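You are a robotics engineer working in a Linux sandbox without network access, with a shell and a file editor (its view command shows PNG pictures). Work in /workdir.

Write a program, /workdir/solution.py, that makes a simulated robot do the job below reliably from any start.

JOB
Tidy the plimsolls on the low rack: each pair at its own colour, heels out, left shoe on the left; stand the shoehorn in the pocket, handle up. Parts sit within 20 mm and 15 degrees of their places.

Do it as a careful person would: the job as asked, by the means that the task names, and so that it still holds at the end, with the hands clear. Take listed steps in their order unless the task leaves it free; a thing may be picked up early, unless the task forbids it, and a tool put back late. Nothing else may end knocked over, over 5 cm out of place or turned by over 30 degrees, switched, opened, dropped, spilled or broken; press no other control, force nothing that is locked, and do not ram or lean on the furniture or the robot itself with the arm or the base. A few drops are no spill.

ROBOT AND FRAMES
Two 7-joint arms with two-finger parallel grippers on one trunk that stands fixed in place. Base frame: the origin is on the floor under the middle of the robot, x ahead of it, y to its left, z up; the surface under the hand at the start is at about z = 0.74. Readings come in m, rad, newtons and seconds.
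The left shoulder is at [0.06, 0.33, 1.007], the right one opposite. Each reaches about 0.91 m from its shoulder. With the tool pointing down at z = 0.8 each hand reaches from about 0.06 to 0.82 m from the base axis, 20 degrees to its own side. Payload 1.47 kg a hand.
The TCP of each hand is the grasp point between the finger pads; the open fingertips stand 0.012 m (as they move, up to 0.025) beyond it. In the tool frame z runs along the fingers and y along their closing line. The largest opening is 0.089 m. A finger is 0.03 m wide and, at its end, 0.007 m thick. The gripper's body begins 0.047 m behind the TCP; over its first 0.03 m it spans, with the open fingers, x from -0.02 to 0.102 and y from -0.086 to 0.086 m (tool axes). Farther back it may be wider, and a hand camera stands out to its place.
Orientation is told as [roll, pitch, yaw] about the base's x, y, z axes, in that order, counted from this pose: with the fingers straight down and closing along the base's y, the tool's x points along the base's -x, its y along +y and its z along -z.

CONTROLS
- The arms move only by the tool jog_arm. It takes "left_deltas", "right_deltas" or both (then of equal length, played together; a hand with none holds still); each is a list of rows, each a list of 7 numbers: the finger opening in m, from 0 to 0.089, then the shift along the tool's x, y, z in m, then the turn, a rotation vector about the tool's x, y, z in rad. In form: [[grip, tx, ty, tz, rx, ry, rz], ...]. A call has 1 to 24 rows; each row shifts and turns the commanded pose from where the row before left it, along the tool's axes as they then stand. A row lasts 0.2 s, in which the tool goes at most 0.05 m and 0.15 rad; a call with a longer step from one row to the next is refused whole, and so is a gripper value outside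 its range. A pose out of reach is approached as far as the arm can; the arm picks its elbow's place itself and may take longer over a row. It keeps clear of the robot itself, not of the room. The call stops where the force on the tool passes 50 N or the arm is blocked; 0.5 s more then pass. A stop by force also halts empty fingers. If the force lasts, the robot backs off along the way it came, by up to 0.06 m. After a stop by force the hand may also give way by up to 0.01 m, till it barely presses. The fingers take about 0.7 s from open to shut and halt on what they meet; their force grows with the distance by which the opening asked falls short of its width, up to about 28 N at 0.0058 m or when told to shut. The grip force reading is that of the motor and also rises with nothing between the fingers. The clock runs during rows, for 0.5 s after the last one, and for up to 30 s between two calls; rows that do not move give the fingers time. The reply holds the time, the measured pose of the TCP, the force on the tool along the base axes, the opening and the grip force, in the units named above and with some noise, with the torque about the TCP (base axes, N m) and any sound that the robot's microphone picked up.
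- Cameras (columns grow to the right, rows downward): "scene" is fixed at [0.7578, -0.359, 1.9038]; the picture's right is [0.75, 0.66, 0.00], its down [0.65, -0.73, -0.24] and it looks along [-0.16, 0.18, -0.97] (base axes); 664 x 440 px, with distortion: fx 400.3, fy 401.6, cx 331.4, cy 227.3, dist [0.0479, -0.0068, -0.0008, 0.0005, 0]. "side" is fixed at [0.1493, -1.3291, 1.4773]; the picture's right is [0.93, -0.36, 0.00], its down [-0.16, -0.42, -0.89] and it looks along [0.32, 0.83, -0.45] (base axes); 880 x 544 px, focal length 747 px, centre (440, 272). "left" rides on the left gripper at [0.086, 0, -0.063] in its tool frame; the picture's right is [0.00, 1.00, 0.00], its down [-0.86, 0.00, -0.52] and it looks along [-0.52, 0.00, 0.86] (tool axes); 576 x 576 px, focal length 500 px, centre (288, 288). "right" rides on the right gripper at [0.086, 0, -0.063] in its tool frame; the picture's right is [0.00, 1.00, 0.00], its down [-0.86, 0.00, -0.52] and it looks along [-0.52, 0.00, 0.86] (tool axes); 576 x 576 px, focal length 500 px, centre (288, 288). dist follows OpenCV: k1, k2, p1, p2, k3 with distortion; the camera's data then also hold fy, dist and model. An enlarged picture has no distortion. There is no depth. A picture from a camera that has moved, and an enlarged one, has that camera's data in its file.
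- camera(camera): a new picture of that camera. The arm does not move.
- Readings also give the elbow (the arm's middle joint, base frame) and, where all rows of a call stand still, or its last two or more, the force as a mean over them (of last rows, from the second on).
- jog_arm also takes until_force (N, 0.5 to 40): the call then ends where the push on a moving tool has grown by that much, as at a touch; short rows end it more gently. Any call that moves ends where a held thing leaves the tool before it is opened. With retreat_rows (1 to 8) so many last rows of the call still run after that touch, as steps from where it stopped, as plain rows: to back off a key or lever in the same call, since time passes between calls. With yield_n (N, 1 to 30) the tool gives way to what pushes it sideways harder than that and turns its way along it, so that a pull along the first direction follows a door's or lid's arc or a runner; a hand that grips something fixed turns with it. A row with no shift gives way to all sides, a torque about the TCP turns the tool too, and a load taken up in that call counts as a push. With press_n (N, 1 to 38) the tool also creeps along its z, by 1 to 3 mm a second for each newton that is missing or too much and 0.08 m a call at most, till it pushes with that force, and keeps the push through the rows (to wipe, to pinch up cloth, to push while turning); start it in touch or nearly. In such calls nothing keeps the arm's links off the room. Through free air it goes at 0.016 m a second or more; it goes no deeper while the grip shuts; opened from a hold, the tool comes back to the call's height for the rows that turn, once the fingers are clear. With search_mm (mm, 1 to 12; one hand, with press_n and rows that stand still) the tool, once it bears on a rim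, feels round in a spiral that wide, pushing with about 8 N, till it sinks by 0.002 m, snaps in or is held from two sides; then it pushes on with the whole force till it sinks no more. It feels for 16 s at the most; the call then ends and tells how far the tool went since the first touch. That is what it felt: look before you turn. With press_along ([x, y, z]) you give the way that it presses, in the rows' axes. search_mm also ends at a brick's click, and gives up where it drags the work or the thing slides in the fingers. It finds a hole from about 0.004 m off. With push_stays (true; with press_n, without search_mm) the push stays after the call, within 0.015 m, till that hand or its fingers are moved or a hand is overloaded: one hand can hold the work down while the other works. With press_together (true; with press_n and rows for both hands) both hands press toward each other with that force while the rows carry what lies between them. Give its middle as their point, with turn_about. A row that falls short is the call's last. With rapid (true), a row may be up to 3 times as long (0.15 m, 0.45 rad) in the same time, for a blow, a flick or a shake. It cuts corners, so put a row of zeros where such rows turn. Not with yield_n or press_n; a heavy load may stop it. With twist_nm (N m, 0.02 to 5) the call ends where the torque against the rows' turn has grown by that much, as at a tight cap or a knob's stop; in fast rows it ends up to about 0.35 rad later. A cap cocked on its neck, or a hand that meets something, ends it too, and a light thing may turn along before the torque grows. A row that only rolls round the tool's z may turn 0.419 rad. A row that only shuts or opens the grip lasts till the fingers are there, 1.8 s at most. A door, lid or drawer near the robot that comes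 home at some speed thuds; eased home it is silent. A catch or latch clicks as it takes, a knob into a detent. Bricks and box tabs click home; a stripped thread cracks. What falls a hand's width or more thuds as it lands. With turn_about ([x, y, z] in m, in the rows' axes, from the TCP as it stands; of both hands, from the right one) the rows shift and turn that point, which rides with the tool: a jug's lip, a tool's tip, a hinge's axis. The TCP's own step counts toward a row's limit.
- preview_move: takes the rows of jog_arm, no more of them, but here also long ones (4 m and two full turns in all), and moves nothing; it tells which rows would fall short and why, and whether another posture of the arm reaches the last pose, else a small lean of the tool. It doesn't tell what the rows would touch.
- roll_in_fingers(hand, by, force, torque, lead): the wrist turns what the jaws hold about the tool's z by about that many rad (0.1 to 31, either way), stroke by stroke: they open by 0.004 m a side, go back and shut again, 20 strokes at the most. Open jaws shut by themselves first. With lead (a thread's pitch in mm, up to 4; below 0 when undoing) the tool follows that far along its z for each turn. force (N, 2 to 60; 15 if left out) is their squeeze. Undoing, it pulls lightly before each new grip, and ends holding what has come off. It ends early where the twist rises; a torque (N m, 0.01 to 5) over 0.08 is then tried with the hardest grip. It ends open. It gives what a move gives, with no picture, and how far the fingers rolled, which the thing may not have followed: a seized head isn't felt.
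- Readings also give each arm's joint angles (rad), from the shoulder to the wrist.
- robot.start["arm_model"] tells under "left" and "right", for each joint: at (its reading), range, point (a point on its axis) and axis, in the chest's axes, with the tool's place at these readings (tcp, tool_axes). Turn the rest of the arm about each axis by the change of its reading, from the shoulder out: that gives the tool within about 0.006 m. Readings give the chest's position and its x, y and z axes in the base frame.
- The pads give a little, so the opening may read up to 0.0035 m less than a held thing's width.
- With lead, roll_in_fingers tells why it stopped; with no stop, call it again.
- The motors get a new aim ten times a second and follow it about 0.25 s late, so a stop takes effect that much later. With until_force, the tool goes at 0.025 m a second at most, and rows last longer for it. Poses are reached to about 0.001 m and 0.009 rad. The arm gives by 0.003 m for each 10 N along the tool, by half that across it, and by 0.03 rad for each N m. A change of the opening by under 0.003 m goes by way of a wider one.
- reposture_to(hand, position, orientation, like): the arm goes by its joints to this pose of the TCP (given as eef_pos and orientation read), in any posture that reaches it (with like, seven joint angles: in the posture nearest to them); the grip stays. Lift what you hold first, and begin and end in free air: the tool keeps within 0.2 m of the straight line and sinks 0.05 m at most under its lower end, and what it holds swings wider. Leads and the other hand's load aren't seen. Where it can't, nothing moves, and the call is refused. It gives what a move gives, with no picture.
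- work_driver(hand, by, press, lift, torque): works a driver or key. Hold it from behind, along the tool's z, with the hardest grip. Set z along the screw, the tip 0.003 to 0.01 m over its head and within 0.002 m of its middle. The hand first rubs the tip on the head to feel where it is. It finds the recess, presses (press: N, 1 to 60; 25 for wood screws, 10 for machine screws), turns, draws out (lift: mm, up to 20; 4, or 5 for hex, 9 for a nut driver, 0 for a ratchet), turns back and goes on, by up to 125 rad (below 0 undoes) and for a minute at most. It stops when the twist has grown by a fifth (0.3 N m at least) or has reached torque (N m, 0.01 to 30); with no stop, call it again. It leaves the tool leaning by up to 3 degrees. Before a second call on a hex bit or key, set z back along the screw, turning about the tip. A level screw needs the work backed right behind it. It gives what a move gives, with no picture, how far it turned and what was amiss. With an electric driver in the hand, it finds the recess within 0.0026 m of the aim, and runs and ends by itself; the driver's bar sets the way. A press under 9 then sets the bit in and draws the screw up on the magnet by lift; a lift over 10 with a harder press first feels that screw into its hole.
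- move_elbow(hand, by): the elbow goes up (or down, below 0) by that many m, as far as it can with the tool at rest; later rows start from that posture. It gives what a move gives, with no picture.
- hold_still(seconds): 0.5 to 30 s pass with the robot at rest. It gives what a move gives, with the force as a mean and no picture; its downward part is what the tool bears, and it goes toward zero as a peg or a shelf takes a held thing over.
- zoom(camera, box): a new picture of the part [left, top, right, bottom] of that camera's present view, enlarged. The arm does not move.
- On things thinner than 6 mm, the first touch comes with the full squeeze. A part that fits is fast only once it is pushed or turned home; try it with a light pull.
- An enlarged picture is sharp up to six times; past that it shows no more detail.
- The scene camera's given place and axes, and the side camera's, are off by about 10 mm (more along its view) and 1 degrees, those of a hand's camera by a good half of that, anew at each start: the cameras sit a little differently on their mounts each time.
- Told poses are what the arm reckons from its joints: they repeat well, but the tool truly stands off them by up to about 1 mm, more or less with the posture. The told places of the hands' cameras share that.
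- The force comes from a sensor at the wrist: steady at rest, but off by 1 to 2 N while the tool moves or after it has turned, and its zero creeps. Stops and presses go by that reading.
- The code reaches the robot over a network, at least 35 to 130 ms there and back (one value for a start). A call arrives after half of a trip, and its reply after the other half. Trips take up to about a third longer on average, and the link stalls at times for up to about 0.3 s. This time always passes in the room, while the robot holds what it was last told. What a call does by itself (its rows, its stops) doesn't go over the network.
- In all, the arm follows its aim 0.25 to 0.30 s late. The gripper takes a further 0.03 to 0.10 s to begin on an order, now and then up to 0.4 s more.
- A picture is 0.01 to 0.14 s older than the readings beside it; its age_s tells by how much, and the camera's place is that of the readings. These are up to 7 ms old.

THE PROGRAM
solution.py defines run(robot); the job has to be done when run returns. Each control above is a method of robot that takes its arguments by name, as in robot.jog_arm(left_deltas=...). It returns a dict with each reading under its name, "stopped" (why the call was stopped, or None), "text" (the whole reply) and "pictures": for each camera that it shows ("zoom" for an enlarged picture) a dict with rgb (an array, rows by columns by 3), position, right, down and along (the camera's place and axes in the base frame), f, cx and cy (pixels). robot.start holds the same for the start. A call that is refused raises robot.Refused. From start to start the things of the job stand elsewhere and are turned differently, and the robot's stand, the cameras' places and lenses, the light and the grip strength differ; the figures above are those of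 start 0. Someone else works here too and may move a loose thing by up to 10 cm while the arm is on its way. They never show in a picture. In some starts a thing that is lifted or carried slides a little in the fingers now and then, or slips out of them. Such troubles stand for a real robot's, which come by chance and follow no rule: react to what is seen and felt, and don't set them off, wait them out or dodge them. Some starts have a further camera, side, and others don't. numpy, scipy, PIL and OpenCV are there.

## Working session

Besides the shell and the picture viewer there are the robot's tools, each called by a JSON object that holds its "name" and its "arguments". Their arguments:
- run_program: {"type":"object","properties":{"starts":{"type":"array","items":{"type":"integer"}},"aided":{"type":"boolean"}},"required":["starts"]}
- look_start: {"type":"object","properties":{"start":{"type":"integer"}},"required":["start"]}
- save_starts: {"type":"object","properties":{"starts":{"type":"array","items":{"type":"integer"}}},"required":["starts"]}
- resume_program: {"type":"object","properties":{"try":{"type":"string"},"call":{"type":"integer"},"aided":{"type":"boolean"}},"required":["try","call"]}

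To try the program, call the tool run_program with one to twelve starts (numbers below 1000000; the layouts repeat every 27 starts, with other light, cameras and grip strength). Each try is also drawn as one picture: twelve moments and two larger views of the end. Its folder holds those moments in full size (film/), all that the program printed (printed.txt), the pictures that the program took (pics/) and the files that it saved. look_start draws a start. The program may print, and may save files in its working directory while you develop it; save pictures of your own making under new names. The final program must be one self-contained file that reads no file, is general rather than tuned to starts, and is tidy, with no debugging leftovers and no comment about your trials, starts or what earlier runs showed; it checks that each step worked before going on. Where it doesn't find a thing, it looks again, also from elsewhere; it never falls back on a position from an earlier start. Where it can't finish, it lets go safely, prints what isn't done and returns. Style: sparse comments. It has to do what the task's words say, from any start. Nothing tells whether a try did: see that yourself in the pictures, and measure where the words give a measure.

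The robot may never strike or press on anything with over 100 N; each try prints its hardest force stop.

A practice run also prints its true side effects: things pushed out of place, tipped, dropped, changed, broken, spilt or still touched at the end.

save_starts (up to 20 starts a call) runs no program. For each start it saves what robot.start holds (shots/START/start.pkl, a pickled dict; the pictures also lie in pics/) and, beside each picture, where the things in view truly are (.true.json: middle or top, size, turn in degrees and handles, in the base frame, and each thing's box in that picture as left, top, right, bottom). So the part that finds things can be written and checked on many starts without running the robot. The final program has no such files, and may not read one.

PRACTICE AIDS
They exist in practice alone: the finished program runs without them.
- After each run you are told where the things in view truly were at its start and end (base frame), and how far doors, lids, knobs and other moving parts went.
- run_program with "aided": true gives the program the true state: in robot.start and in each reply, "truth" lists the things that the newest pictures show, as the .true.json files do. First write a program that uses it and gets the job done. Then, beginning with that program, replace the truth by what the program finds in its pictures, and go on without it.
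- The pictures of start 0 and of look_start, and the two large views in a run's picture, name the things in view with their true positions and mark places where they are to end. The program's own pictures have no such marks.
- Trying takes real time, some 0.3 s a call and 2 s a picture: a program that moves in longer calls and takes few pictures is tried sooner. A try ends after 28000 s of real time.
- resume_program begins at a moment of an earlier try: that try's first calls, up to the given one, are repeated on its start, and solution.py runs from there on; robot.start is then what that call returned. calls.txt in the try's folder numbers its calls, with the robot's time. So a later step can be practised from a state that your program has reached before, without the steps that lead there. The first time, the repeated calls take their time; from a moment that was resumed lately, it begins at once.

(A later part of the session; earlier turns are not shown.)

```bash
cd /workdir && ls && ls dev && cat dev/build.sh && wc -l dev/p*.py dev/solution_040.py && cat dev/p6.py
```

```text
dev
pics
runs
shots
solution.py
start0
tab.py
aided1.py
bak15
bak22
bak30
base0.py
build.sh
cal.py
casts.pkl
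dbg.py
env.py
exp2.py
exp3.py
exp4.py
fix0r.npy
g1.py
g2.py
g3.py
g4.py
g5.py
g6.py
g7.py
g8.py
grasps030.pkl
grid.py
h1.py
h10.py
h11.py
h2.py
h3.py
h4.py
h5.py
h6.py
h7.py
h8.py
h9.py
k1.py
k2.py
k3.py
k4.py
k5.py
k6.py
lab.py
ld.py
m1.py
m2.py
m3.py
m4.py
m5.py
mont.py
o1
o2
p0.py
p1.py
p2.py
p3.py
p4.py
p5.py
p6.py
q1.py
q10.py
q11.py
q12.py
q2.py
q3.py
q4.py
q5.py
q6.py
q7.py
q8.py
q9.py
r1.py
r10.py
r11.py
r2.py
r3.py
r4.py
r5.py
r6.py
r7.py
r8.py
r9.py
slides.pkl
solution_020.py
solution_030.py
solution_033.py
solution_040.py
sub.py
x2.py
x3.py
#!/bin/bash
cd /workdir; cat dev/p[0-6].py > solution.py; for x in "$@"; do cat dev/$x.py >> solution.py; done; python -c "import ast;ast.parse(open('solution.py').read())"; wc -l solution.py
    80 dev/p0.py
   164 dev/p1.py
   318 dev/p2.py
   146 dev/p3.py
   180 dev/p4.py
    56 dev/p5.py
   683 dev/p6.py
  1627 dev/solution_040.py
  3254 total
# ---------------------------------------------------------------- the job

BACK = 0.130  # the hands keep this side of whatever stands behind the rack
LANE = 0.175  # the middle of the bare strip in front of it
TRIES = 8


class Job:
    def __init__(self, robot):
        self.robot = robot
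        self.arms = [Arm(robot, "left"), Arm(robot, "right")]
        self.active = self.arms[1]
        self.shoes = {(colour, side): Shoe(colour, side) for colour in COLOURS for side in SLOTS}
        self.horn = Horn()
        self.things = [*self.shoes.values(), self.horn]
        self.rack_points = rack_cloud()
        self.rack = self.order = self.pocket = None
        self.site = None  # the rack's frame, turned so that x points away from the robot
        self.horn_stands = False
        self.failures = Counter()

    # ---- room to move

    def known(self, *ignored):
        return [t for t in self.things if t.pose is not None and t not in ignored]

    def travel_height(self, arm, stances):
        tops = [t.cloud()[:, 2].max() for t in self.known(arm.held) if not t.lost]
        top = max([TABLE + 0.132 + 0.05 * any(t.lost for t in self.things), *tops])
        hang = 0.042
        for stance in stances:
            hang = max(hang, stance[2] - hand_corners(tool(stance), arm.opening)[:, 2].min())
            if arm.held:
                hang = max(hang, stance[2] - apply(tool(stance) @ arm.held.grip, arm.held.points)[:, 2].min())
        return top + hang + 0.03

    def overhang(self, pose):
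        return -1 if self.site is None else local(self.site, hand_corners(pose, WIDE))[:, 0].max() - BACK

    def route(self, arm, start, end):
        """Up, across and down to `end`, bent where room, reach or the table's edge demand it."""
        height = self.travel_height(arm, np.linspace(start, end, 4))
        way = steps_between(raised(start, height), raised(end, height), 0.03 if arm.held else 0.046)
        for stance in way[:-1] if arm.held else ():
            load = apply(tool(stance) @ arm.held.grip, arm.held.middle)
            stance[:3] -= self.site[:3, 0] * min(local(self.site, load)[0] + LANE, 0)
        for stance in way[:-1] if end[2] >= height else way:
            if self.overhang(tool(stance)) > 0:
                stance[:3] -= self.site[:3, 0] * self.overhang(tool(stance))
            stance[:2] -= unit(arm.wrist(tool(stance))[:2]) * 1.2 * max(arm.stretch(tool(stance)) - STRETCH, 0)
        way = [raised(start, height)] * int(start[2] < height - 0.004) + way
        if arm.held is self.horn and not any(shoe.lost for shoe in self.shoes.values()):
            way = self.lowered(way, self.horn)
        return way + [end]

    def lowered(self, way, thing):
        """That way with the held thing as low as leaves room round it and the hand."""
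        cloud = self.obstacles(thing)
        tree = KDTree(cloud)

        def has_room(stance):
            load = apply(tool(stance) @ thing.grip, thing.points[::5])
            return (np.vstack([load, hand_corners(tool(stance), 0.03)])[:, 2].min() > TABLE + 0.05
                    and hand_gap(tool(stance), 0.03, cloud) > 0.015 and tree.query(load)[0].min() > 0.035)

        drops = [next(d for d in itertools.count(0, 0.01) if not has_room(shifted(stance, -(d + 0.01) * UP)))
                 for stance in way]
        return [shifted(stance, -drop * UP) for stance, drop in zip(way, minimum_filter1d(np.float64(drops), 5))]

    def above(self, arm, stance):
        clear = backed(stance, 0.06)
        return raised(clear, self.travel_height(arm, [clear]))

    def travel(self, arm, stance):
        if arm.move(*self.route(arm, arm.stance, stance)):
            return True
        self.park(arm, straighten=True)
        return arm.move(*self.route(arm, arm.stance, stance))

    def park(self, arm, straighten=False):
        straighten |= arm.cramped()
        if norm(arm.stance[:3] - arm.rest) > 0.02:
            twist = np.clip(arm.stance[3] - arm.azimuth(tool(arm.stance)), 60, 300)
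            stance = np.r_[arm.rest, heading(arm.rest - arm.shoulder) + twist, 0, 0]
            straighten |= not arm.move(*self.route(arm, arm.stance, stance))
        if straighten or arm.cramped():
            arm.straighten()

    def use(self, arm):
        self.park(self.arms[arm is self.arms[0]])
        if arm.cramped():
            self.park(arm)
        self.active = arm
        return arm

    def arm_near(self, point):
        return self.use(self.arms[int(point[1] + 0.06 * self.active.side < 0)])

    # ---- looking

    def look_at(self, arm, target, yaw, pitch, distance):
        """A picture of the target, from as near the asked direction as room and reach allow."""
        options = []
        for lean, roll in grid(range(-30, 31, 5), range(-30, 31, 5)):
            pose = frame(target, heading(self.site[:, 0]) + yaw, pitch + lean, roll) @ DOWN
            pose = pose @ frame(-LENS - distance * GAZE)
            excess = max(arm.stretch(pose) - 0.62, 0) + 3 * max(self.overhang(pose), 0)
            options.append((np.hypot(lean, roll) + 3000 * excess, pose))
        pose = min(options, key=lambda o: o[0])[1]
        stance = min(arm.windings(pose), key=lambda w: 2 * w[0] + abs(w[1][3] - arm.stance[3]))[1]
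        stance = shifted(stance, -self.site[:3, 0] * max(self.overhang(pose), 0))
        arm.opening = WIDE
        self.travel(arm, raised(stance, self.travel_height(arm, [stance])))
        return arm.look()

    def scene(self, parked=True):
        for arm in self.arms if parked else ():
            self.park(arm)
        return View(self.robot.camera(camera="scene")["pictures"]["scene"])

    def set_rack(self, rack):
        self.rack = rack
        self.site = rack @ frame(yaw=0 if rack[0, 0] > 0 else 180)
        self.pocket = None

    def survey(self):
        """Find the rack, true up the hand cameras, and read the cards and the shoes."""
        scenes = [self.scene(parked=False), self.scene()]
        self.site = max(map(rough_rack, scenes), key=lambda found: found[0])[1]
        views = {arm: [] for arm in self.arms}
        for shift in (0, 0.05, -0.05, 0.15, -0.15):
            mounts = []
            for arm in self.arms:
                self.use(arm)
                inner, outer = 0.13 * arm.side - self.site[1, 3] / 2, 0.40 * arm.side
                middle = (inner + outer) / 2
                for along, yaw, pitch in ((inner, 20, 8), (outer, 30, 8), (middle, 90, 30),
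                                          (inner, 180, 20), (outer, 180, 20), (middle, 270, 25)):
                    target = apply(self.site, [-0.02, along + shift, 0.07])
                    views[arm].append(self.look_at(arm, target, yaw * arm.side, pitch, 0.32))
                arm.gains = white_balance(views[arm])
                views[arm] = [View(view.picture, gains=arm.gains) for view in views[arm]]
                mounts.append(calibrate(views[arm]))
            seen = sum(views.values(), [])
            cards = all(mount is not None for mount in mounts) and read_cards(seen)
            if cards:
                break
        else:
            raise Stuck("the rack's cards could not be read")
        for arm, mount in zip(self.arms, mounts):
            arm.mount = mount
        self.set_rack(cards[0])
        self.order = cards[1]
        self.settle(seen)
        self.find(self.horn, [spot for view in scenes[::-1] + seen for spot in purple_patches(view, self.site)])

    def sightings(self, view):
        """Shoes whose labels show them standing flat: pose and misfit of each."""
        found = {}
        for letter in view.letters:
            shoe = self.shoes.get((letter.around, letter.side))
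            if shoe and letter.paper == "white" and tilt(-view.rays(letter.at)) < 45:
                pose, misfit = min((shoe.pose_from(view, letter, level) for level in (TABLE, TABLE + BARS)),
                                   key=lambda fit: fit[1])
                x, y, z = local(self.rack, pose[:3, 3])
                borne = (z > BARS / 2) == (abs(x) < BOARD and abs(y) < HOOP[0])
                if borne and misfit < 0.11 and view.shows(apply(pose, LABELS[shoe.side][0]), 25):
                    found[shoe] = pose, misfit
        return found

    def settle(self, views):
        """Accept lost shoes as standing flat where two views agree on them."""
        sightings = [self.sightings(view) for view in views]
        for shoe in self.shoes.values():
            seen = sorted((found[shoe] for found in sightings if shoe in found), key=lambda fit: fit[1])
            for (a, _), (b, _) in itertools.combinations(seen, 2):
                if shoe.lost and within(a, b, 0.005, 5):
                    shoe.found(a, flat=True)

    def observe(self, view):
        """Bring the standing shoes up to date; gives those that the view confirms."""
        confirmed = []
        for shoe, (pose, misfit) in self.sightings(view).items():
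            rival = first(t for t in self.known(shoe) if not t.lost and within(pose, t.pose, 0.015, 20))
            if rival and rival.colour == shoe.colour:  # it was taken for its mate
                rival.pose, rival.lost = shoe.pose, True
                shoe.found(pose, flat=True)
            elif shoe.flat and not shoe.lost and not rival:
                if misfit < 0.05 or not within(pose, shoe.pose, 0.006, 5):
                    shoe.pose = pose
                confirmed.append(shoe)
        return confirmed

    def matcher(self, thing, views):
        decoys = [t.cloud() for t in self.known(thing) if t.colour == thing.colour and not t.lost]
        if thing.colour in self.order:
            along = card_middle(self.order.index(thing.colour)) + np.array([-0.08, 0.08])
            card = apply(self.rack, grid([BOARD], along, [0.059, 0.125]))
            decoys.append(card)
        return Matcher(thing, views, decoys)

    def examine(self, thing, spot):
        """Look at a spot from three sides, then where the thing seems to lie nearby: pose and likeness of each fit."""
        for _ in range(3):
            arm, views = self.arm_near(spot), []
            for yaw in (90, 180, 270) if arm.stance[3] < 180 else (270, 180, 90):
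                views.append(self.look_at(arm, spot, yaw, 15, 0.31))
                self.observe(views[-1])
                self.settle(views)
                if not thing.lost:
                    return
            pose, likeness = self.matcher(thing, views).search(spot)
            centre = apply(pose, thing.middle)
            if norm(centre - spot) < 0.06:
                yield pose, likeness
            if likeness < 0.42 or norm(centre - spot) < 0.01:
                return
            spot = centre

    def places_to_search(self, thing, hints):
        yield from sorted(hints, key=lambda spot: norm(spot - self.site[:3, 3]) // 0.6)
        if thing.pose is not None:
            yield np.r_[thing.centre()[:2], TABLE + 0.06]
        if thing is self.horn:
            yield from purple_patches(self.scene(), self.site)
        sweep = apply(self.site, grid([0.02, -0.15], np.linspace(-0.55, 0.55, 6), [0.05]))
        yield from sorted(sweep, key=lambda spot: norm(spot - self.active.stance[:3]))

    def find(self, thing, hints=()):
        """Search till its label or a good fit shows it; if it is partly hidden, take the best fit of all."""
        thing.lost = True
        searched, best = [], (None, 0.46)
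        for spot in self.places_to_search(thing, hints):
            if any(norm(spot - other) < 0.06 for other in searched):
                continue
            searched.append(spot)
            for fit in self.examine(thing, spot):
                best = max(best, fit, key=lambda f: f[1])
                if best[1] > 0.52:
                    thing.matched(best[0])
                    break
            if not thing.lost:
                return True
        thing.pose = None
        thing.misses += 3
        if best[0] is not None:
            thing.matched(best[0])
        return not thing.lost

    def confirm(self, thing, arm):
        """Whether the arm's camera shows the thing where it is thought to be; unseen, it counts as lost."""
        view, before = arm.look(), thing.pose
        if thing in self.observe(view):
            return within(before, thing.pose, 0.010, 8)
        thing.lost = thing.lost or thing is not self.horn and thing.label_due(view, before)
        part = arm.sees(view, apply(before, thing.points))
        if not thing.lost and part.sum() >= 40:
            shifts = grid(*[np.linspace(-0.024, 0.024, 13)] * 2, [0])
            scores = Matcher(thing, [view], part=part).scores([frame(shift) @ before for shift in shifts])
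            needed = max(scores.max(), 0.55 if thing.flat and thing is not self.horn else 0.5)
            thing.lost = scores[norm(shifts) < 0.0095].max() + 0.03 + 0.05 * min(thing.misses, 3) < needed
        return not thing.lost

    # ---- planning

    def home(self, shoe):
        return self.rack @ frame([-0.002, card_middle(self.order.index(shoe.colour)) + SLOTS[shoe.side], BARS])

    def in_pocket(self, lift, aside, yaw=0, pitch=0):
        pocket = POCKET if self.pocket is None else self.pocket
        foot = frame([*pocket[:2], POCKET_FLOOR + lift], 90 * np.sign(pocket[1]), -90)
        return self.rack @ foot @ frame([0, 0, aside], yaw, pitch) @ frame([0.0875, 0, 0])

    def at_home(self, shoe):
        slack = (0.007, 5) if shoe.placings < 3 else (0.014, 10)
        return not shoe.lost and not shoe.fell and within(shoe.pose, self.home(shoe), *slack)

    def in_the_way(self, thing, pose, gap):
        outline = KDTree(apply(pose, thing.points)[:, :2])
        return [t for t in self.known(thing)
                if norm(t.centre() - pose[:3, 3]) < 0.25 and outline.query(t.cloud()[:, :2])[0].min() < gap]

    def obstacles(self, *ignored):
        return np.vstack([apply(self.rack, self.rack_points), *(t.cloud() for t in self.known(*ignored))])
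< truncated lines 393-482 >
...final_move(shoe, shoe.pose) for shoe in todo if shoe.flat}
        blockers = {shoe: self.in_the_way(shoe, self.home(shoe), 0.001) for shoe in direct}
        ready = [move for shoe, move in direct.items() if move and not blockers[shoe]]
        if ready:
            return min(ready, key=lambda m: m.cost / 10 + 100 * (m.arm is not self.active) + 4000 * m.pick[2])
        relayed = [shoe for shoe in direct if not blockers[shoe]]
        blocking = sorted((t for t in self.things if t.misses < TRIES and any(t in b for b in blockers.values())),
                          key=lambda t: (t not in direct, direct.get(t) is not None))
        options = [(thing, True) for thing in relayed + blocking[:3]] + [(thing, False) for thing in blocking]
        return first(itertools.starmap(self.table_move, options))

    # ---- handling

    def perform(self, move):
        arm, thing = self.use(move.arm), move.thing
        try:
            done = self.within_reach(move) and self.pick_up(move) and self.deliver(move)
            if arm.held:
                self.put_back(move)
        except Slipped:
            print(f"The {thing.name} slipped out of the fingers.")
            thing.pose, thing.lost, thing.fell = tool(arm.stance) @ thing.grip, True, True
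            arm.held = None
            arm.fingers(move.grasp.opening)
            arm.move(shifted(arm.stance, 0.03 * UP))
            return
        if not done:
            print(f"The {thing.name} needs another try.")
            thing.misses += 1
            self.failures.update([(thing, arm), (thing, arm, move.grasp.key)])

    def within_reach(self, move):
        arm = move.arm
        start, end = self.above(arm, move.pick), self.above(arm, move.place)
        for last_try in (False, True):
            if arm.can_move([*self.route(arm, arm.stance, start), move.pick, start,
                             *self.route(arm, start, end), move.place]):
                return True
            if not last_try:
                self.park(arm, straighten=True)
        return False

    def pick_up(self, move):
        arm, thing, planned = move.arm, move.thing, move.thing.pose
        arm.opening = move.grasp.opening
        if not (self.travel(arm, self.above(arm, move.pick)) and self.confirm(thing, arm)):
            return False
        pick = stance_of(thing.pose @ np.linalg.inv(planned) @ tool(move.pick), move.pick[3])
        feel = 0.006 if thing is self.horn and thing.flat else 0
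        if arm.move(backed(pick, 0.06), step=0.03):
            if not arm.move(backed(pick, -feel), step=0.004, until_force=3 if feel else 6):
                arm.move(backed(arm.stance, 0.001 if feel else 0.003))
        if norm(arm.stance[:3] - pick[:3]) < (0.006 if feel else 0.012) and self.confirm(thing, arm):
            hand = tool(arm.stance)
            arm.shut(gently=not (thing.flat and within(move.grasp.pose, move.grasp.settled, 0.001, 1)))
            if 0.012 < arm.width < move.grasp.opening - 0.003:
                thing.grip = np.linalg.inv(move.grasp.settled) @ move.grasp.pose @ np.linalg.inv(hand) @ thing.pose
                arm.held = thing
                if thing is self.horn:
                    thing.measure(arm.view)
                if feel and tilt(way_out(hand)) > 8:  # a slanted pinch is weak: drag it into the open first
                    arm.move(shifted(arm.stance, 0.03 * unit(way_out(hand) * [1, 1, 0.05])), step=0.006)
                if thing.steep():  # its low end may be caught under something: draw it out lengthwise
                    arm.move(shifted(arm.stance, 0.06 * np.sign(thing.pose[2, 0]) * thing.pose[:3, 0]),
                             step=0.005, until_force=10)
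                arm.move(backed(arm.stance, 0.06), step=0.02)
                return True
            arm.fingers(move.grasp.opening)
        arm.move(backed(arm.stance, 0.06), step=0.02)
        thing.lost, thing.hemmed = True, thing.misses > 0
        return False

    def deliver(self, move):
        if move.thing is not self.horn:
            return self.set_down(move)
        return self.insert(move) if tilt(move.goal[:, 0]) < 45 else self.lay_horn(move)

    def levelled(self, move):
        """The stance that makes up for a shoe's slide in the fingers, or None if it hangs anyhow."""
        arm, shoe = move.arm, move.thing
        shoe.grip = np.linalg.inv(move.grasp.settled)
        slide = shoe.slide(arm.look(), tool(arm.stance), arm.width)
        if slide is None:
            shoe.grip, shoe.flat = swung([0, 0.04, -70]) @ shoe.grip, False
            return None
        shoe.grip = swung(slide) @ shoe.grip
        for share in (1, 0.75, 0.5, 0.25) if abs(slide[2]) > 10 else ():
            pose = tool(move.place) @ np.linalg.inv(swung(slide * [1, 1, share]))
            for _, same, stance in self.stances(pose, move.grasp.opening, self.obstacles(shoe)):
                if same is arm and abs(stance[3] - move.place[3]) < 90:
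                    return stance
        return shifted(move.place, -slide[0] * tool(move.place)[:3, 0])

    def lower(self, arm, stance):
        """Go down till the held thing touches; tells whether that came no sooner than expected."""
        near = shifted(stance, 0.065 * UP)
        if arm.move(near, step=0.025) if arm.held.flat else arm.move(near, step=0.01, until_force=4):
            arm.move(shifted(stance, -(0.003 if arm.held.flat else 0.012) * UP), step=0.005, until_force=4)
        return arm.stance[2] < stance[2] + 0.018

    def release(self, arm, opening, grounded):
        thing, arm.held = arm.held, None
        thing.pose, thing.lost = tool(arm.stance) @ thing.grip, True
        thing.fell, thing.hemmed = not grounded, False
        arm.fingers(opening)
        arm.move(backed(arm.stance, 0.06), step=0.02)

    def lay_horn(self, move):
        if not self.travel(move.arm, shifted(move.place, 0.065 * UP)):
            return False
        self.release(move.arm, move.grasp.opening, self.lower(move.arm, move.place))
        return True

    def set_down(self, move):
        arm, shoe = move.arm, move.thing
        if not self.travel(arm, self.above(arm, move.place)):
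            return False
        homeward = within(move.goal, self.home(shoe), 0.001, 1)
        stance = self.levelled(move)
        if stance is None and homeward:
            return self.set_aside(move)
        grounded = self.lower(arm, move.place if stance is None else stance)
        if not grounded:
            for other in self.in_the_way(shoe, move.goal, 0.11):
                other.lost = True
            if homeward:
                return self.set_aside(move)
        self.release(arm, move.grasp.opening, grounded)
        shoe.placings += homeward
        if grounded and tilt(move.goal[:, 2]) < 5:
            shoe.found(move.goal, flat=True)
            arm.move(self.above(arm, move.place), step=0.03)
            self.confirm(shoe, arm)
        return True

    def set_aside(self, move):
        """Take a shoe that cannot go down in its place to the table instead."""
        arm, shoe = move.arm, move.thing
        arm.move(shifted(arm.stance, 0.04 * UP), step=0.01)
        shoe.pose = move.goal
        detour = self.table_move(shoe, picks=[(move.grasp, [(0, arm, move.place)])])
        if detour:
            self.set_down(detour)
        return False

    def put_back(self, move):
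        self.travel(move.arm, self.above(move.arm, move.pick))
        self.release(move.arm, move.grasp.opening, self.lower(move.arm, move.pick))

    # ---- the shoehorn

    def locate_pocket(self):
        for end, pitch in itertools.product((1, -1), (33, 40)):
            expected = POCKET * [1, end, 1]
            spot = apply(self.rack, expected)
            view = self.look_at(self.arm_near(spot), spot, 90 * np.sign(local(self.site, spot)[1]), pitch, 0.26)
            self.pocket = find_pocket(view, self.rack, expected)
            if self.pocket is not None:
                return
        raise Stuck("the pocket was not found")

    def insert(self, move):
        arm, horn = move.arm, self.horn
        outward = self.rack[:3, 1] * np.sign(self.pocket[1])
        beside = shifted(move.place, 0.045 * UP - LANE * self.site[:3, 0])
        arm.move(*self.route(arm, arm.stance, beside))
        if not self.travel(arm, shifted(move.place, 0.135 * UP)):
            return False
        for nudge in (0, 0.004, -0.004, 0.008, -0.008):
            if not horn.regauge(arm.look(), tool(arm.stance)):
                return False
            seat = shifted(stance_of(move.goal @ np.linalg.inv(horn.grip), move.place[3]), nudge * outward)
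            if not within(tool(seat), tool(move.place), 0.035, 15):
                return False
            seat = raised(seat, move.place[2])
            arm.move(shifted(seat, 0.125 * UP), step=0.02)
            rim = [shifted(seat, height * UP) for height in np.arange(0.068, 0.045, -0.002)]
            if arm.move(*rim, shifted(seat, 0.025 * UP), step=0.01, until_force=3) and self.blade_in_pocket(arm.look()):
                arm.move(shifted(seat, -0.005 * UP), step=0.002, until_force=2.5)
                horn.found(move.goal, flat=False)
                self.ease_off(arm)
                return self.horn_stands
            arm.move(raised(arm.stance, seat[2] + 0.135), step=0.02)
        return False

    def ease_off(self, arm):
        """Let go of the standing shoehorn in two steps; if it tips or twists, set it straight again."""
        arm.held, seat, upright = None, arm.stance, self.in_pocket(0, 0)
        clear = shifted(seat, -0.06 * tool(seat)[:3, 2])
        for tries_left in range(4, -1, -1):
            arm.fingers(arm.width + 0.005, rows=8)
            arm.fingers(0.06, rows=10)
            arm.move(clear, step=0.02)
            self.check_horn()
            twist, _, lean = error = Rotation.from_matrix(
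                upright[:3, :3].T @ self.horn.pose[:3, :3]).as_rotvec(degrees=True)
            if norm(error) < 11 - tries_left or not tries_left or not self.horn_stands:
                return
            arm.opening = 0.06
            if not (self.travel(self.use(arm), clear) and arm.move(seat, step=0.005, until_force=5)):
                return
            arm.fingers(0)
            if abs(lean) > 5:
                seat = shifted(seat, -0.003 * np.sign(lean) * upright[:3, 1])
            untwist = upright @ frame(roll=-np.clip(twist, -18, 18)) @ np.linalg.inv(upright)
            arm.move(stance_of(untwist @ tool(seat), seat[3]), step=0.002)

    def blade_in_pocket(self, view):
        """The blade must show in the pocket's mouth, and pass behind the rack's hoop."""
        across = grid(np.linspace(-0.004, 0.004, 5), [-0.002, 0, 0.002], [0])
        hoop = [self.pocket[0], HOOP[0] * np.sign(self.pocket[1]), HOOP[1]]
        pixels = view.pixels(apply(self.rack, [self.pocket + across, hoop + across]))
        in_mouth, on_hoop = sample(view.maps["purple"], pixels, 0).mean(1)
        return in_mouth > 80 and on_hoop < 200

    def check_horn(self):
        """Look from two sides for a handle that stands out of the pocket at the right height."""
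        spot = apply(self.rack, self.pocket + [0, 0, 0.06])
        arm, end = self.arm_near(spot), np.sign(local(self.site, spot)[1])
        views = [self.look_at(arm, spot, yaw * end, -5, 0.25) for yaw in (90, 30)]
        matcher = Matcher(self.horn, views, part=self.horn.points[:, 0] > 0.03)
        leans = grid([-0.004, 0, 0.004], np.arange(-12, 13, 1.5), np.arange(-12, 13, 1.5))
        seated, proud = (matcher.scores([self.in_pocket(lift, *lean) for lean in leans]) for lift in (0, 0.02))
        self.horn_stands = seated.max() > max(proud.max(), 0.68)
        self.horn.lost = not self.horn_stands
        if self.horn_stands:
            pose = self.in_pocket(0, *leans[seated.argmax()])
            self.horn.pose = pose @ frame(roll=ring_twist(views, pose))

    # ---- the steps

    def sort_shoes(self):
        for _ in range(70):
            for thing in self.things:
                if thing.lost and thing.misses < TRIES:
                    self.find(thing)
            move = self.next_shoe_move()
            if not move:
                return
            self.perform(move)

    def inspect(self):
        """Look along the whole rack; tells whether every shoe is in its place."""
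        views = []
        for along in self.active.side * CARD_PITCH * np.array([2.25, 0.75, -0.75, -2.25]):
            spot = apply(self.site, [0, along, 0.08])
            views.append(self.look_at(self.arm_near(spot), spot, 180, 28, 0.31))
        cards = read_cards(views, self.order)
        if cards and not within(cards[0], self.rack, 0.005, 0.6):
            self.set_rack(cards[0])
        confirmed = [shoe for view in views for shoe in self.observe(view)]
        for shoe in self.shoes.values():
            if shoe not in confirmed and shoe.misses < TRIES:
                shoe.lost = True
                self.find(shoe)
        return all(map(self.at_home, self.shoes.values()))

    def stand_horn(self):
        horn = self.horn
        if self.pocket is None:
            self.locate_pocket()
        if self.horn_stands:
            self.check_horn()
        for _ in range(2 * TRIES):
            if self.horn_stands or horn.misses >= TRIES or not self.find(horn):
                return
            if tilt(horn.pose[:, 0]) < 15 and norm(horn.centre() - self.in_pocket(0, 0)[:3, 3]) < 0.011:
                self.horn_stands = True
                return
            move = horn.flat and self.final_move(horn, horn.pose) or self.table_move(horn) or self.clearing_move(horn)
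            if not move:
                return
            self.perform(move)

    def work(self):
        self.survey()
        for _ in range(3):
            for _ in range(3):
                self.sort_shoes()
                if self.inspect():
                    break
            self.stand_horn()
            if self.inspect() and self.horn_stands:
                return

    def let_go(self, arm):
        """Set down what the hand holds on whatever lies below it."""
        with suppress(Slipped):
            arm.move(shifted(arm.stance, UP * (TABLE - arm.stance[2])), step=0.01, until_force=4)
        arm.held.lost, arm.held = True, None
        arm.fingers(min(arm.width + 0.03, WIDE))

    def finish(self):
        for arm in self.arms:
            with suppress(self.robot.Refused):
                if arm.held:
                    self.let_go(arm)
                self.park(arm)
        undone = [s.name for s in self.shoes.values() if s.lost or not within(s.pose, self.home(s), 0.017, 13)]
        undone += [self.horn.name] * (not self.horn_stands)
        print("Not in place: " + ", ".join(undone) if undone else "All plimsolls and the shoehorn are in place.")


def run(robot):
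    job = Job(robot)
    try:
        job.work()
    except (Stuck, robot.Refused) as problem:
        print("Stopped:", problem)
    job.finish()
```

```bash
cd /workdir && cat dev/p4.py
```

```text
# ---------------------------------------------------------------- the arms
# A stance is [x, y, z, yaw, pitch, roll] of a tool; its yaw is unwrapped as the wrist is wound.

DOWN = np.diag([-1.0, 1.0, -1.0, 1.0])
LENS = np.array([0.086, 0.0, -0.063])
GAZE = np.array([-0.517, 0.0, 0.856])
WIDE = 0.089
STRETCH = 0.635


class Slipped(Exception):
    """The held thing has left the hand."""


def tool(stance):
    return frame(stance[:3], *stance[3:]) @ DOWN


def stance_of(pose, yaw_near=0):
    yaw, pitch, roll = Rotation.from_matrix((pose @ DOWN)[:3, :3]).as_euler("ZYX", degrees=True)
    return np.array([*pose[:3, 3], yaw_near + wrap(yaw - yaw_near), pitch, roll])


def shifted(stance, by):
    return stance + np.r_[by, 0, 0, 0]


def raised(stance, height):
    return shifted(stance, UP * max(height - stance[2], 0))


def way_out(pose):
    """The steepest direction that keeps the fingers in their own planes."""
    return unit(UP - pose[2, 1] * pose[:3, 1])


def backed(stance, distance):
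    return shifted(stance, distance * way_out(tool(stance)))


def hand_boxes(opening):
    """Boxes round the +y half of the fingers, their links, the camera and the wrist, in the tool's frame."""
    tip, y = np.interp(opening, [0.032, 0.068, WIDE], [0.0246, 0.019, 0.012]), opening / 2
    knuckle = 0.0555 + 0.355 * opening
    return np.array([[[-0.0155, y, tip - 0.040], [0.0155, y + 0.007, tip]],
                     [[-0.009, y, tip - 0.040], [0.009, y + 0.0125, tip - 0.010]],
                     [[-0.016, y - 0.002, tip - 0.052], [0.016, y + 0.020, tip - 0.040]],
                     [[-0.016, y, tip - 0.066], [0.016, knuckle - 0.012, tip - 0.052]],
                     [[-0.020, 0, -0.080], [0.020, knuckle, tip - 0.066]],
                     [[0, 0, -0.130], [0.104, 0.045, -0.055]],
                     [[-0.060, 0, -0.320], [0.060, 0.055, -0.080]]])


def hand_corners(pose, opening):
    boxes = hand_boxes(opening)
    corners = np.where(grid(*[[0, 1]] * 3), boxes[:, 1:], boxes[:, :1]).reshape(-1, 3)
    return apply(pose, np.vstack([corners, corners * [1, -1, 1]]))


def box_gaps(boxes, points):
    points = np.where([False, True, False], abs(points), points)[:, None]
    return np.maximum(boxes[:, 0] - points, points - boxes[:, 1]).max(2).min(1)


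def hand_gap(pose, opening, cloud):
    points = local(pose, cloud)
    near = (abs(points[:, 1]) < 0.11) & (abs(points[:, 0]) < 0.12) & (points[:, 2] < 0.04)
    return box_gaps(hand_boxes(opening), points[near]).min(initial=0.02)


def steps_between(a, b, step):
    d = b - a
    count = int(np.ceil(max(1, norm(d[:3]) / step, np.radians(norm(d[3:5]) + abs(d[5])) / 0.145)))
    return list(np.linspace(a, b, count + 1)[1:])


class Arm:
    def __init__(self, robot, name):
        self.robot, self.name = robot, name
        self.side = 1 if name == "left" else -1
        self.shoulder = np.array([0.06, 0.33 * self.side, 1.007])
        self.rest = np.array([0.30, 0.50 * self.side, 1.06])
        self.mount, self.gains = np.zeros(6), np.ones(3)
        self.opening = WIDE
        self.held = self.view = None
        self.read(robot.start)

    def read(self, reply):
        self.joints = np.array(reply[self.name + "_joint angles"])
        self.width = reply[self.name + "_width"]
        stance = np.r_[reply[self.name + "_eef_pos"], np.degrees(reply[self.name + "_orientation"])[::-1]]
        self.stance = stance_of(tool(stance), self.azimuth(tool(stance)) + 180 + self.side * np.degrees(self.joints[6]))

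    def wrist(self, pose):
        return pose[:3, 3] - 0.247 * pose[:3, 2] - self.shoulder

    def azimuth(self, pose):
        return heading(self.wrist(pose))

    def stretch(self, pose):
        wrist = self.wrist(pose) @ pose[:3, :3]
        return np.hypot(wrist[2], norm(wrist[:2]) - 0.076)

    def windings(self, pose):
        """The stances in which the last joint can give this pose, each with a cost."""
        for twist in (90, 270):
            stance = stance_of(pose, self.azimuth(pose) + twist)
            wound = stance[3] - self.azimuth(pose) - 180
            excess = max(abs(wound) - 175, 0) * (1 if wound * self.side < 0 else 2)
            if excess < 25 and (wound < 0) == (twist < 180):
                yield 4 * excess, stance

    def rows(self, path):
        poses = [tool(stance) for stance in path]
        moves = [np.linalg.inv(a) @ b for a, b in zip(poses, poses[1:])]
        return {self.name + "_deltas": [[self.opening, *m[:3, 3].tolist(),
                                         *Rotation.from_matrix(m[:3, :3]).as_rotvec().tolist()] for m in moves]}

    def path(self, way, step):
        path = [self.stance]
        for stance in way:
            path += steps_between(path[-1], stance, step)
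        return path

    def jog(self, path, **limits):
        reply = self.robot.jog_arm(**self.rows(path), **limits)
        self.read(reply)
        if self.held and ("left the tool" in (reply["stopped"] or "") or self.width < 0.004):
            raise Slipped
        return not reply["stopped"] and within(tool(self.stance), tool(path[-1]), 0.008, 3)

    def move(self, *way, step=0.048, **limits):
        """Go through these stances; tells whether the last one was reached."""
        path = self.path(way, step)
        return all(self.jog(path[i:i + 25], **limits) for i in range(0, len(path) - 1, 24))

    def can_move(self, way):
        path = self.path(way, 0.048)
        picks = np.unique(np.linspace(0, len(path) - 1, 25).round().astype(int))
        try:
            reply = self.robot.preview_move(**self.rows([path[i] for i in picks]))
        except self.robot.Refused:
            return True
        return not any("fall short" in key for key in reply)

    def fingers(self, opening, rows=1):
        self.opening = float(opening)
        self.jog([self.stance] * (rows + 1))

    def shut(self, gently):
        for opening in np.arange(self.opening - 0.006, 0.025, -0.006) if gently else ():
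            self.fingers(opening)
        self.fingers(0)

    def look(self):
        self.view = View(self.robot.camera(camera=self.name)["pictures"][self.name], self.mount, self.gains)
        return self.view

    def sees(self, view, points):
        """Which points show in its picture, past the fingers."""
        hand, fingers = tool(self.stance), hand_boxes(self.width)[:4]
        sights = np.linspace(local(hand, points), local(hand, view.at), 20)
        return view.shows(points, 10) & np.all([box_gaps(fingers, s) > 0.002 for s in sights], 0)

    def cramped(self):
        return abs(self.joints[2]) > 0.9

    def straighten(self):
        """Take the resting place with the elbow upright."""
        azimuth = heading(self.rest - self.shoulder)
        wound = np.clip(self.joints[6], -2.2, 2.2)
        yaw = np.radians(wrap(azimuth + 180 + self.side * np.degrees(wound)))
        try:
            self.read(self.robot.reposture_to(
                hand=self.name, position=self.rest.tolist(), orientation=[0.0, 0.0, float(yaw)],
                like=[-float(np.radians(abs(azimuth))), -0.4, 0.0, 2.2, 0.0, 1.35, float(wound)]))
        except self.robot.Refused:
            self.read(self.robot.move_elbow(hand=self.name, by=0.2))
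```

```bash
cd /workdir && sed -n 275,440p dev/p6.py; cat dev/p5.py
```

```text
        slack = (0.007, 5) if shoe.placings < 3 else (0.014, 10)
        return not shoe.lost and not shoe.fell and within(shoe.pose, self.home(shoe), *slack)

    def in_the_way(self, thing, pose, gap):
        outline = KDTree(apply(pose, thing.points)[:, :2])
        return [t for t in self.known(thing)
                if norm(t.centre() - pose[:3, 3]) < 0.25 and outline.query(t.cloud()[:, :2])[0].min() < gap]

    def obstacles(self, *ignored):
        return np.vstack([apply(self.rack, self.rack_points), *(t.cloud() for t in self.known(*ignored))])

    def stances(self, pose, opening, cloud):
        """Each arm's ways of bringing its open hand to this pose: cost, arm, stance."""
        lean = tilt(-pose[:, 2])
        if lean > 56 or self.overhang(pose) > 0:
            return []
        out = way_out(pose)
        lift = max(TABLE + 0.002 - hand_corners(pose, opening)[:, 2].min(), 0) / out[2]
        if lift > opening / 3:
            return []
        pose = frame(lift * out) @ pose
        gap = min(hand_gap(frame(d * out) @ pose, opening, cloud) for d in (0, 0.025, 0.05))
        if gap < -0.001:
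            return []
        cost = 4000 * lift + 20000 * max(0.005 - gap, 0) + lean / 2
        high = frame(0.06 * out + UP * max(TABLE + 0.15 - pose[2, 3], 0.02)) @ pose
        found = []
        for arm in self.arms:
            stretch = max(arm.stretch(pose), arm.stretch(high))
            if stretch < STRETCH and norm(arm.wrist(pose)[:2]) > 0.2:
                reach = 100 * stretch + 3000 * max(stretch - 0.58, 0)
                found += [(cost + reach + winding, arm, stance) for winding, stance in arm.windings(pose)]
        return found

    def picks(self, thing, pose, grasps):
        cloud = self.obstacles(thing)
        cloud = cloud[norm(cloud - pose[:3, 3]) < 0.3]
        picks = [(grasp, self.stances(pose @ grasp.pose, grasp.opening, cloud)) for grasp in grasps]
        return [pick for pick in picks if pick[1]]

    def best_move(self, thing, picks, goal, gone=()):
        cloud = self.obstacles(thing, *gone)
        cloud = cloud[norm(cloud - goal[:3, 3]) < 0.3]
        moves = []
        for grasp, starts in picks:
            ends = self.stances(goal @ grasp.settled, grasp.opening, cloud)
            for (to_pick, arm, pick), (to_place, same, place) in itertools.product(starts, ends):
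                if arm is same:
                    cost = grasp.cost + to_pick + to_place + abs(place[3] - pick[3]) / 2
                    cost += 150 * self.failures[thing, arm, grasp.key] + 40 * self.failures[thing, arm]
                    moves.append(Move(cost, thing, arm, grasp, pick, place, goal))
        return min(moves, key=lambda move: move.cost, default=None)

    def final_move(self, thing, pose):
        """The move that takes a thing from this pose to its place once that is vacant."""
        picks = self.picks(thing, pose, final_grasps(thing))
        if thing is not self.horn:
            home = self.home(thing)
            return self.best_move(thing, picks, home, self.in_the_way(thing, home, 0.002))
        return self.best_move(thing, picks, self.in_pocket(0.004, 0.001))

    def table_move(self, thing, must_lead_on=False, picks=None):
        """A move to a bare spot of the table, if possible one from which the thing can go to its place."""
        picks = picks or self.picks(thing, thing.pose, any_grasps(thing))
        picks.sort(key=lambda p: p[0].cost + min(cost + 150 * self.failures[thing, arm, p[0].key]
                                                 for cost, arm, _ in p[1]))
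        target = apply(self.rack, POCKET) if thing is self.horn else self.home(thing)[:3, 3]
        near_side = local(self.site, apply(self.rack, [BOARD, 0, 0]))[0] < 0
        lane = LANE + max(0.029 * near_side, 0.015 * (not thing.flat))
        moves = []
        for along, yaw in grid(np.arange(-0.5, 0.51, 0.05), [90, -90]) if picks else ():
            spot = thing.lying(self.site @ frame([-lane, along, 0], yaw))
            if self.in_the_way(thing, spot, 0.04):
                continue
            found = [(extra, self.best_move(thing, picks[:14], goal)) for extra, goal in thing.releases(spot)]
            found = [(move.cost + extra, move) for extra, move in found if move]
            onward = found and self.final_move(thing, spot)
            if onward or not must_lead_on:
                detour = norm(spot[:3, 3] - thing.centre()) + norm(spot[:3, 3] - target)
                extra = 300 * detour + (onward.cost if onward else 1500) + 60 * thing.misses * RNG.random()
                moves += [(cost + extra, move) for cost, move in found]
        return min(moves, key=lambda m: m[0])[1] if moves else None

    def clearing_move(self, thing):
        """A move that takes away a neighbour, to give the fingers room."""
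        neighbours = [t for t in self.in_the_way(thing, thing.pose, 0.06) if not (t is self.horn and self.horn_stands)]
        move = first(map(self.table_move, sorted(neighbours, key=lambda t: norm(t.centre() - thing.centre()))))
        if move:
            thing.hemmed = thing.lost = True
            thing.misses += 1
        return move

    def next_shoe_move(self):
        todo = [s for s in self.shoes.values() if not s.lost and not self.at_home(s) and s.misses < TRIES]
        awkward = sorted((s for s in todo if s.hemmed or not s.flat), key=lambda s: -s.centre()[2])
        return (first(map(self.table_move, awkward)) or first(map(self.clearing_move, awkward))
                or self.sorting_move(todo) or first(map(self.clearing_move, todo)))

    def sorting_move(self, todo):
        direct = {shoe: self.final_move(shoe, shoe.pose) for shoe in todo if shoe.flat}
        blockers = {shoe: self.in_the_way(shoe, self.home(shoe), 0.001) for shoe in direct}
        ready = [move for shoe, move in direct.items() if move and not blockers[shoe]]
        if ready:
            return min(ready, key=lambda m: m.cost / 10 + 100 * (m.arm is not self.active) + 4000 * m.pick[2])
        relayed = [shoe for shoe in direct if not blockers[shoe]]
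        blocking = sorted((t for t in self.things if t.misses < TRIES and any(t in b for b in blockers.values())),
                          key=lambda t: (t not in direct, direct.get(t) is not None))
        options = [(thing, True) for thing in relayed + blocking[:3]] + [(thing, False) for thing in blocking]
        return first(itertools.starmap(self.table_move, options))

    # ---- handling

    def perform(self, move):
        arm, thing = self.use(move.arm), move.thing
        try:
            done = self.within_reach(move) and self.pick_up(move) and self.deliver(move)
            if arm.held:
                self.put_back(move)
        except Slipped:
            print(f"The {thing.name} slipped out of the fingers.")
            thing.pose, thing.lost, thing.fell = tool(arm.stance) @ thing.grip, True, True
            arm.held = None
            arm.fingers(move.grasp.opening)
            arm.move(shifted(arm.stance, 0.03 * UP))
            return
        if not done:
            print(f"The {thing.name} needs another try.")
            thing.misses += 1
            self.failures.update([(thing, arm), (thing, arm, move.grasp.key)])

    def within_reach(self, move):
        arm = move.arm
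        start, end = self.above(arm, move.pick), self.above(arm, move.place)
        for last_try in (False, True):
            if arm.can_move([*self.route(arm, arm.stance, start), move.pick, start,
                             *self.route(arm, start, end), move.place]):
                return True
            if not last_try:
                self.park(arm, straighten=True)
        return False

    def pick_up(self, move):
        arm, thing, planned = move.arm, move.thing, move.thing.pose
        arm.opening = move.grasp.opening
        if not (self.travel(arm, self.above(arm, move.pick)) and self.confirm(thing, arm)):
            return False
        pick = stance_of(thing.pose @ np.linalg.inv(planned) @ tool(move.pick), move.pick[3])
        feel = 0.006 if thing is self.horn and thing.flat else 0
        if arm.move(backed(pick, 0.06), step=0.03):
            if not arm.move(backed(pick, -feel), step=0.004, until_force=3 if feel else 6):
                arm.move(backed(arm.stance, 0.001 if feel else 0.003))
        if norm(arm.stance[:3] - pick[:3]) < (0.006 if feel else 0.012) and self.confirm(thing, arm):
            hand = tool(arm.stance)
            arm.shut(gently=not (thing.flat and within(move.grasp.pose, move.grasp.settled, 0.001, 1)))
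            if 0.012 < arm.width < move.grasp.opening - 0.003:
                thing.grip = np.linalg.inv(move.grasp.settled) @ move.grasp.pose @ np.linalg.inv(hand) @ thing.pose
                arm.held = thing
                if thing is self.horn:
                    thing.measure(arm.view)
                if feel and tilt(way_out(hand)) > 8:  # a slanted pinch is weak: drag it into the open first
                    arm.move(shifted(arm.stance, 0.03 * unit(way_out(hand) * [1, 1, 0.05])), step=0.006)
                if thing.steep():  # its low end may be caught under something: draw it out lengthwise
                    arm.move(shifted(arm.stance, 0.06 * np.sign(thing.pose[2, 0]) * thing.pose[:3, 0]),
                             step=0.005, until_force=10)
                arm.move(backed(arm.stance, 0.06), step=0.02)
                return True
# ---------------------------------------------------------------- grasps

Grasp = namedtuple("Grasp", "key cost opening pose settled")
Move = namedtuple("Move", "cost thing arm grasp pick place goal")


def shoe_grasp(cost, opening, at, yaw, lean, roll):
    """A pinch round `at`; squeezed, the shoe settles with its sides or its sole nearly flat on a pad."""
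    def pose(angle):
        return frame(at, roll=angle) @ frame(yaw=yaw, pitch=lean) @ DOWN
    square = 90 * round(roll / 90)
    return Grasp((*at, yaw, lean, roll), cost, opening, pose(roll), pose(np.clip(roll, square - 13, square + 13)))


def horn_grasp(cost, opening, x, yaw, lean, roll):
    height = 0.024 * np.cos(np.radians(lean)) + 0.0155 * np.sin(np.radians(abs(lean))) - 0.0055

    def pose(angle):
        return frame(roll=angle) @ frame([x, 0, height], yaw, lean) @ DOWN
    square = 90 * round(roll / 90)
    return Grasp((x, yaw, lean, roll), cost, opening, pose(roll), pose((roll + square) / 2))


def final_grasps(thing):
    """Grasps with which a thing that lies flat can go straight to its place."""
    if isinstance(thing, Horn):
        return [horn_grasp(4 * abs(lean - 48), opening, 0.058, 0, lean, 0)
                for lean, opening in ((48, 0.04), (54, 0.034), (42, 0.034))]
    y = 0.0025 if thing.side == "L" else -0.0025
    holds = [(0, 0.064, (-0.014, y, 0.042), 0), (60, 0.060, (-0.003, y, 0.052), 0),
             (30, 0.060, (-0.012, y - 0.002, 0.045), 8), (30, 0.060, (-0.012, y + 0.002, 0.045), -8)]
    return [shoe_grasp(cost + 3 * abs(lean - 8), opening, at, 180, lean, roll)
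            for lean in (8, 0, 18, -8, 28, -16) for cost, opening, at, roll in holds]


def any_grasps(thing):
    """Grasps with which a thing can be brought to the table, however it lies."""
    if isinstance(thing, Horn):
        return [horn_grasp(abs(lean) + 4 * abs(skew) + yaw / 6 + 1000 * (x - 0.032), 0.029 if skew else 0.036,
                           x, yaw, lean, square + skew)
                for x in (0.032, 0.055) for yaw in (0, 180) for lean in (0, 25, -25, 50)
                for square in (0, 90, 180, 270) for skew in (0, 12, -12, 22, -22, 35, -35)]
    grasps = final_grasps(thing) if thing.flat else []
    leans = (5, 30, -20, 48, -48) if thing.steep() else (5, 30, -20)
    for roll, x, yaw, lean in itertools.product(range(-180, 180, 15), (-0.014, -0.045), (180, 0), leans):
        skew = abs(roll - 90 * round(roll / 90))
        cost = 100 + 3 * skew + abs(roll) + 40 * (yaw == 0) + 60 * (x < -0.02) + abs(lean)
        if abs(roll) <= 30:
            at = x, -0.012 * np.sin(np.radians(roll)), 0.044
            grasps.append(shoe_grasp(cost, 0.068 + skew / 4000, at, yaw, lean, roll))
        elif skew <= 30:
            at = x, -0.008 * np.sin(np.radians(roll)), 0.029
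            grasps.append(shoe_grasp(cost, 0.082, at, yaw, lean, roll))
    return grasps
```

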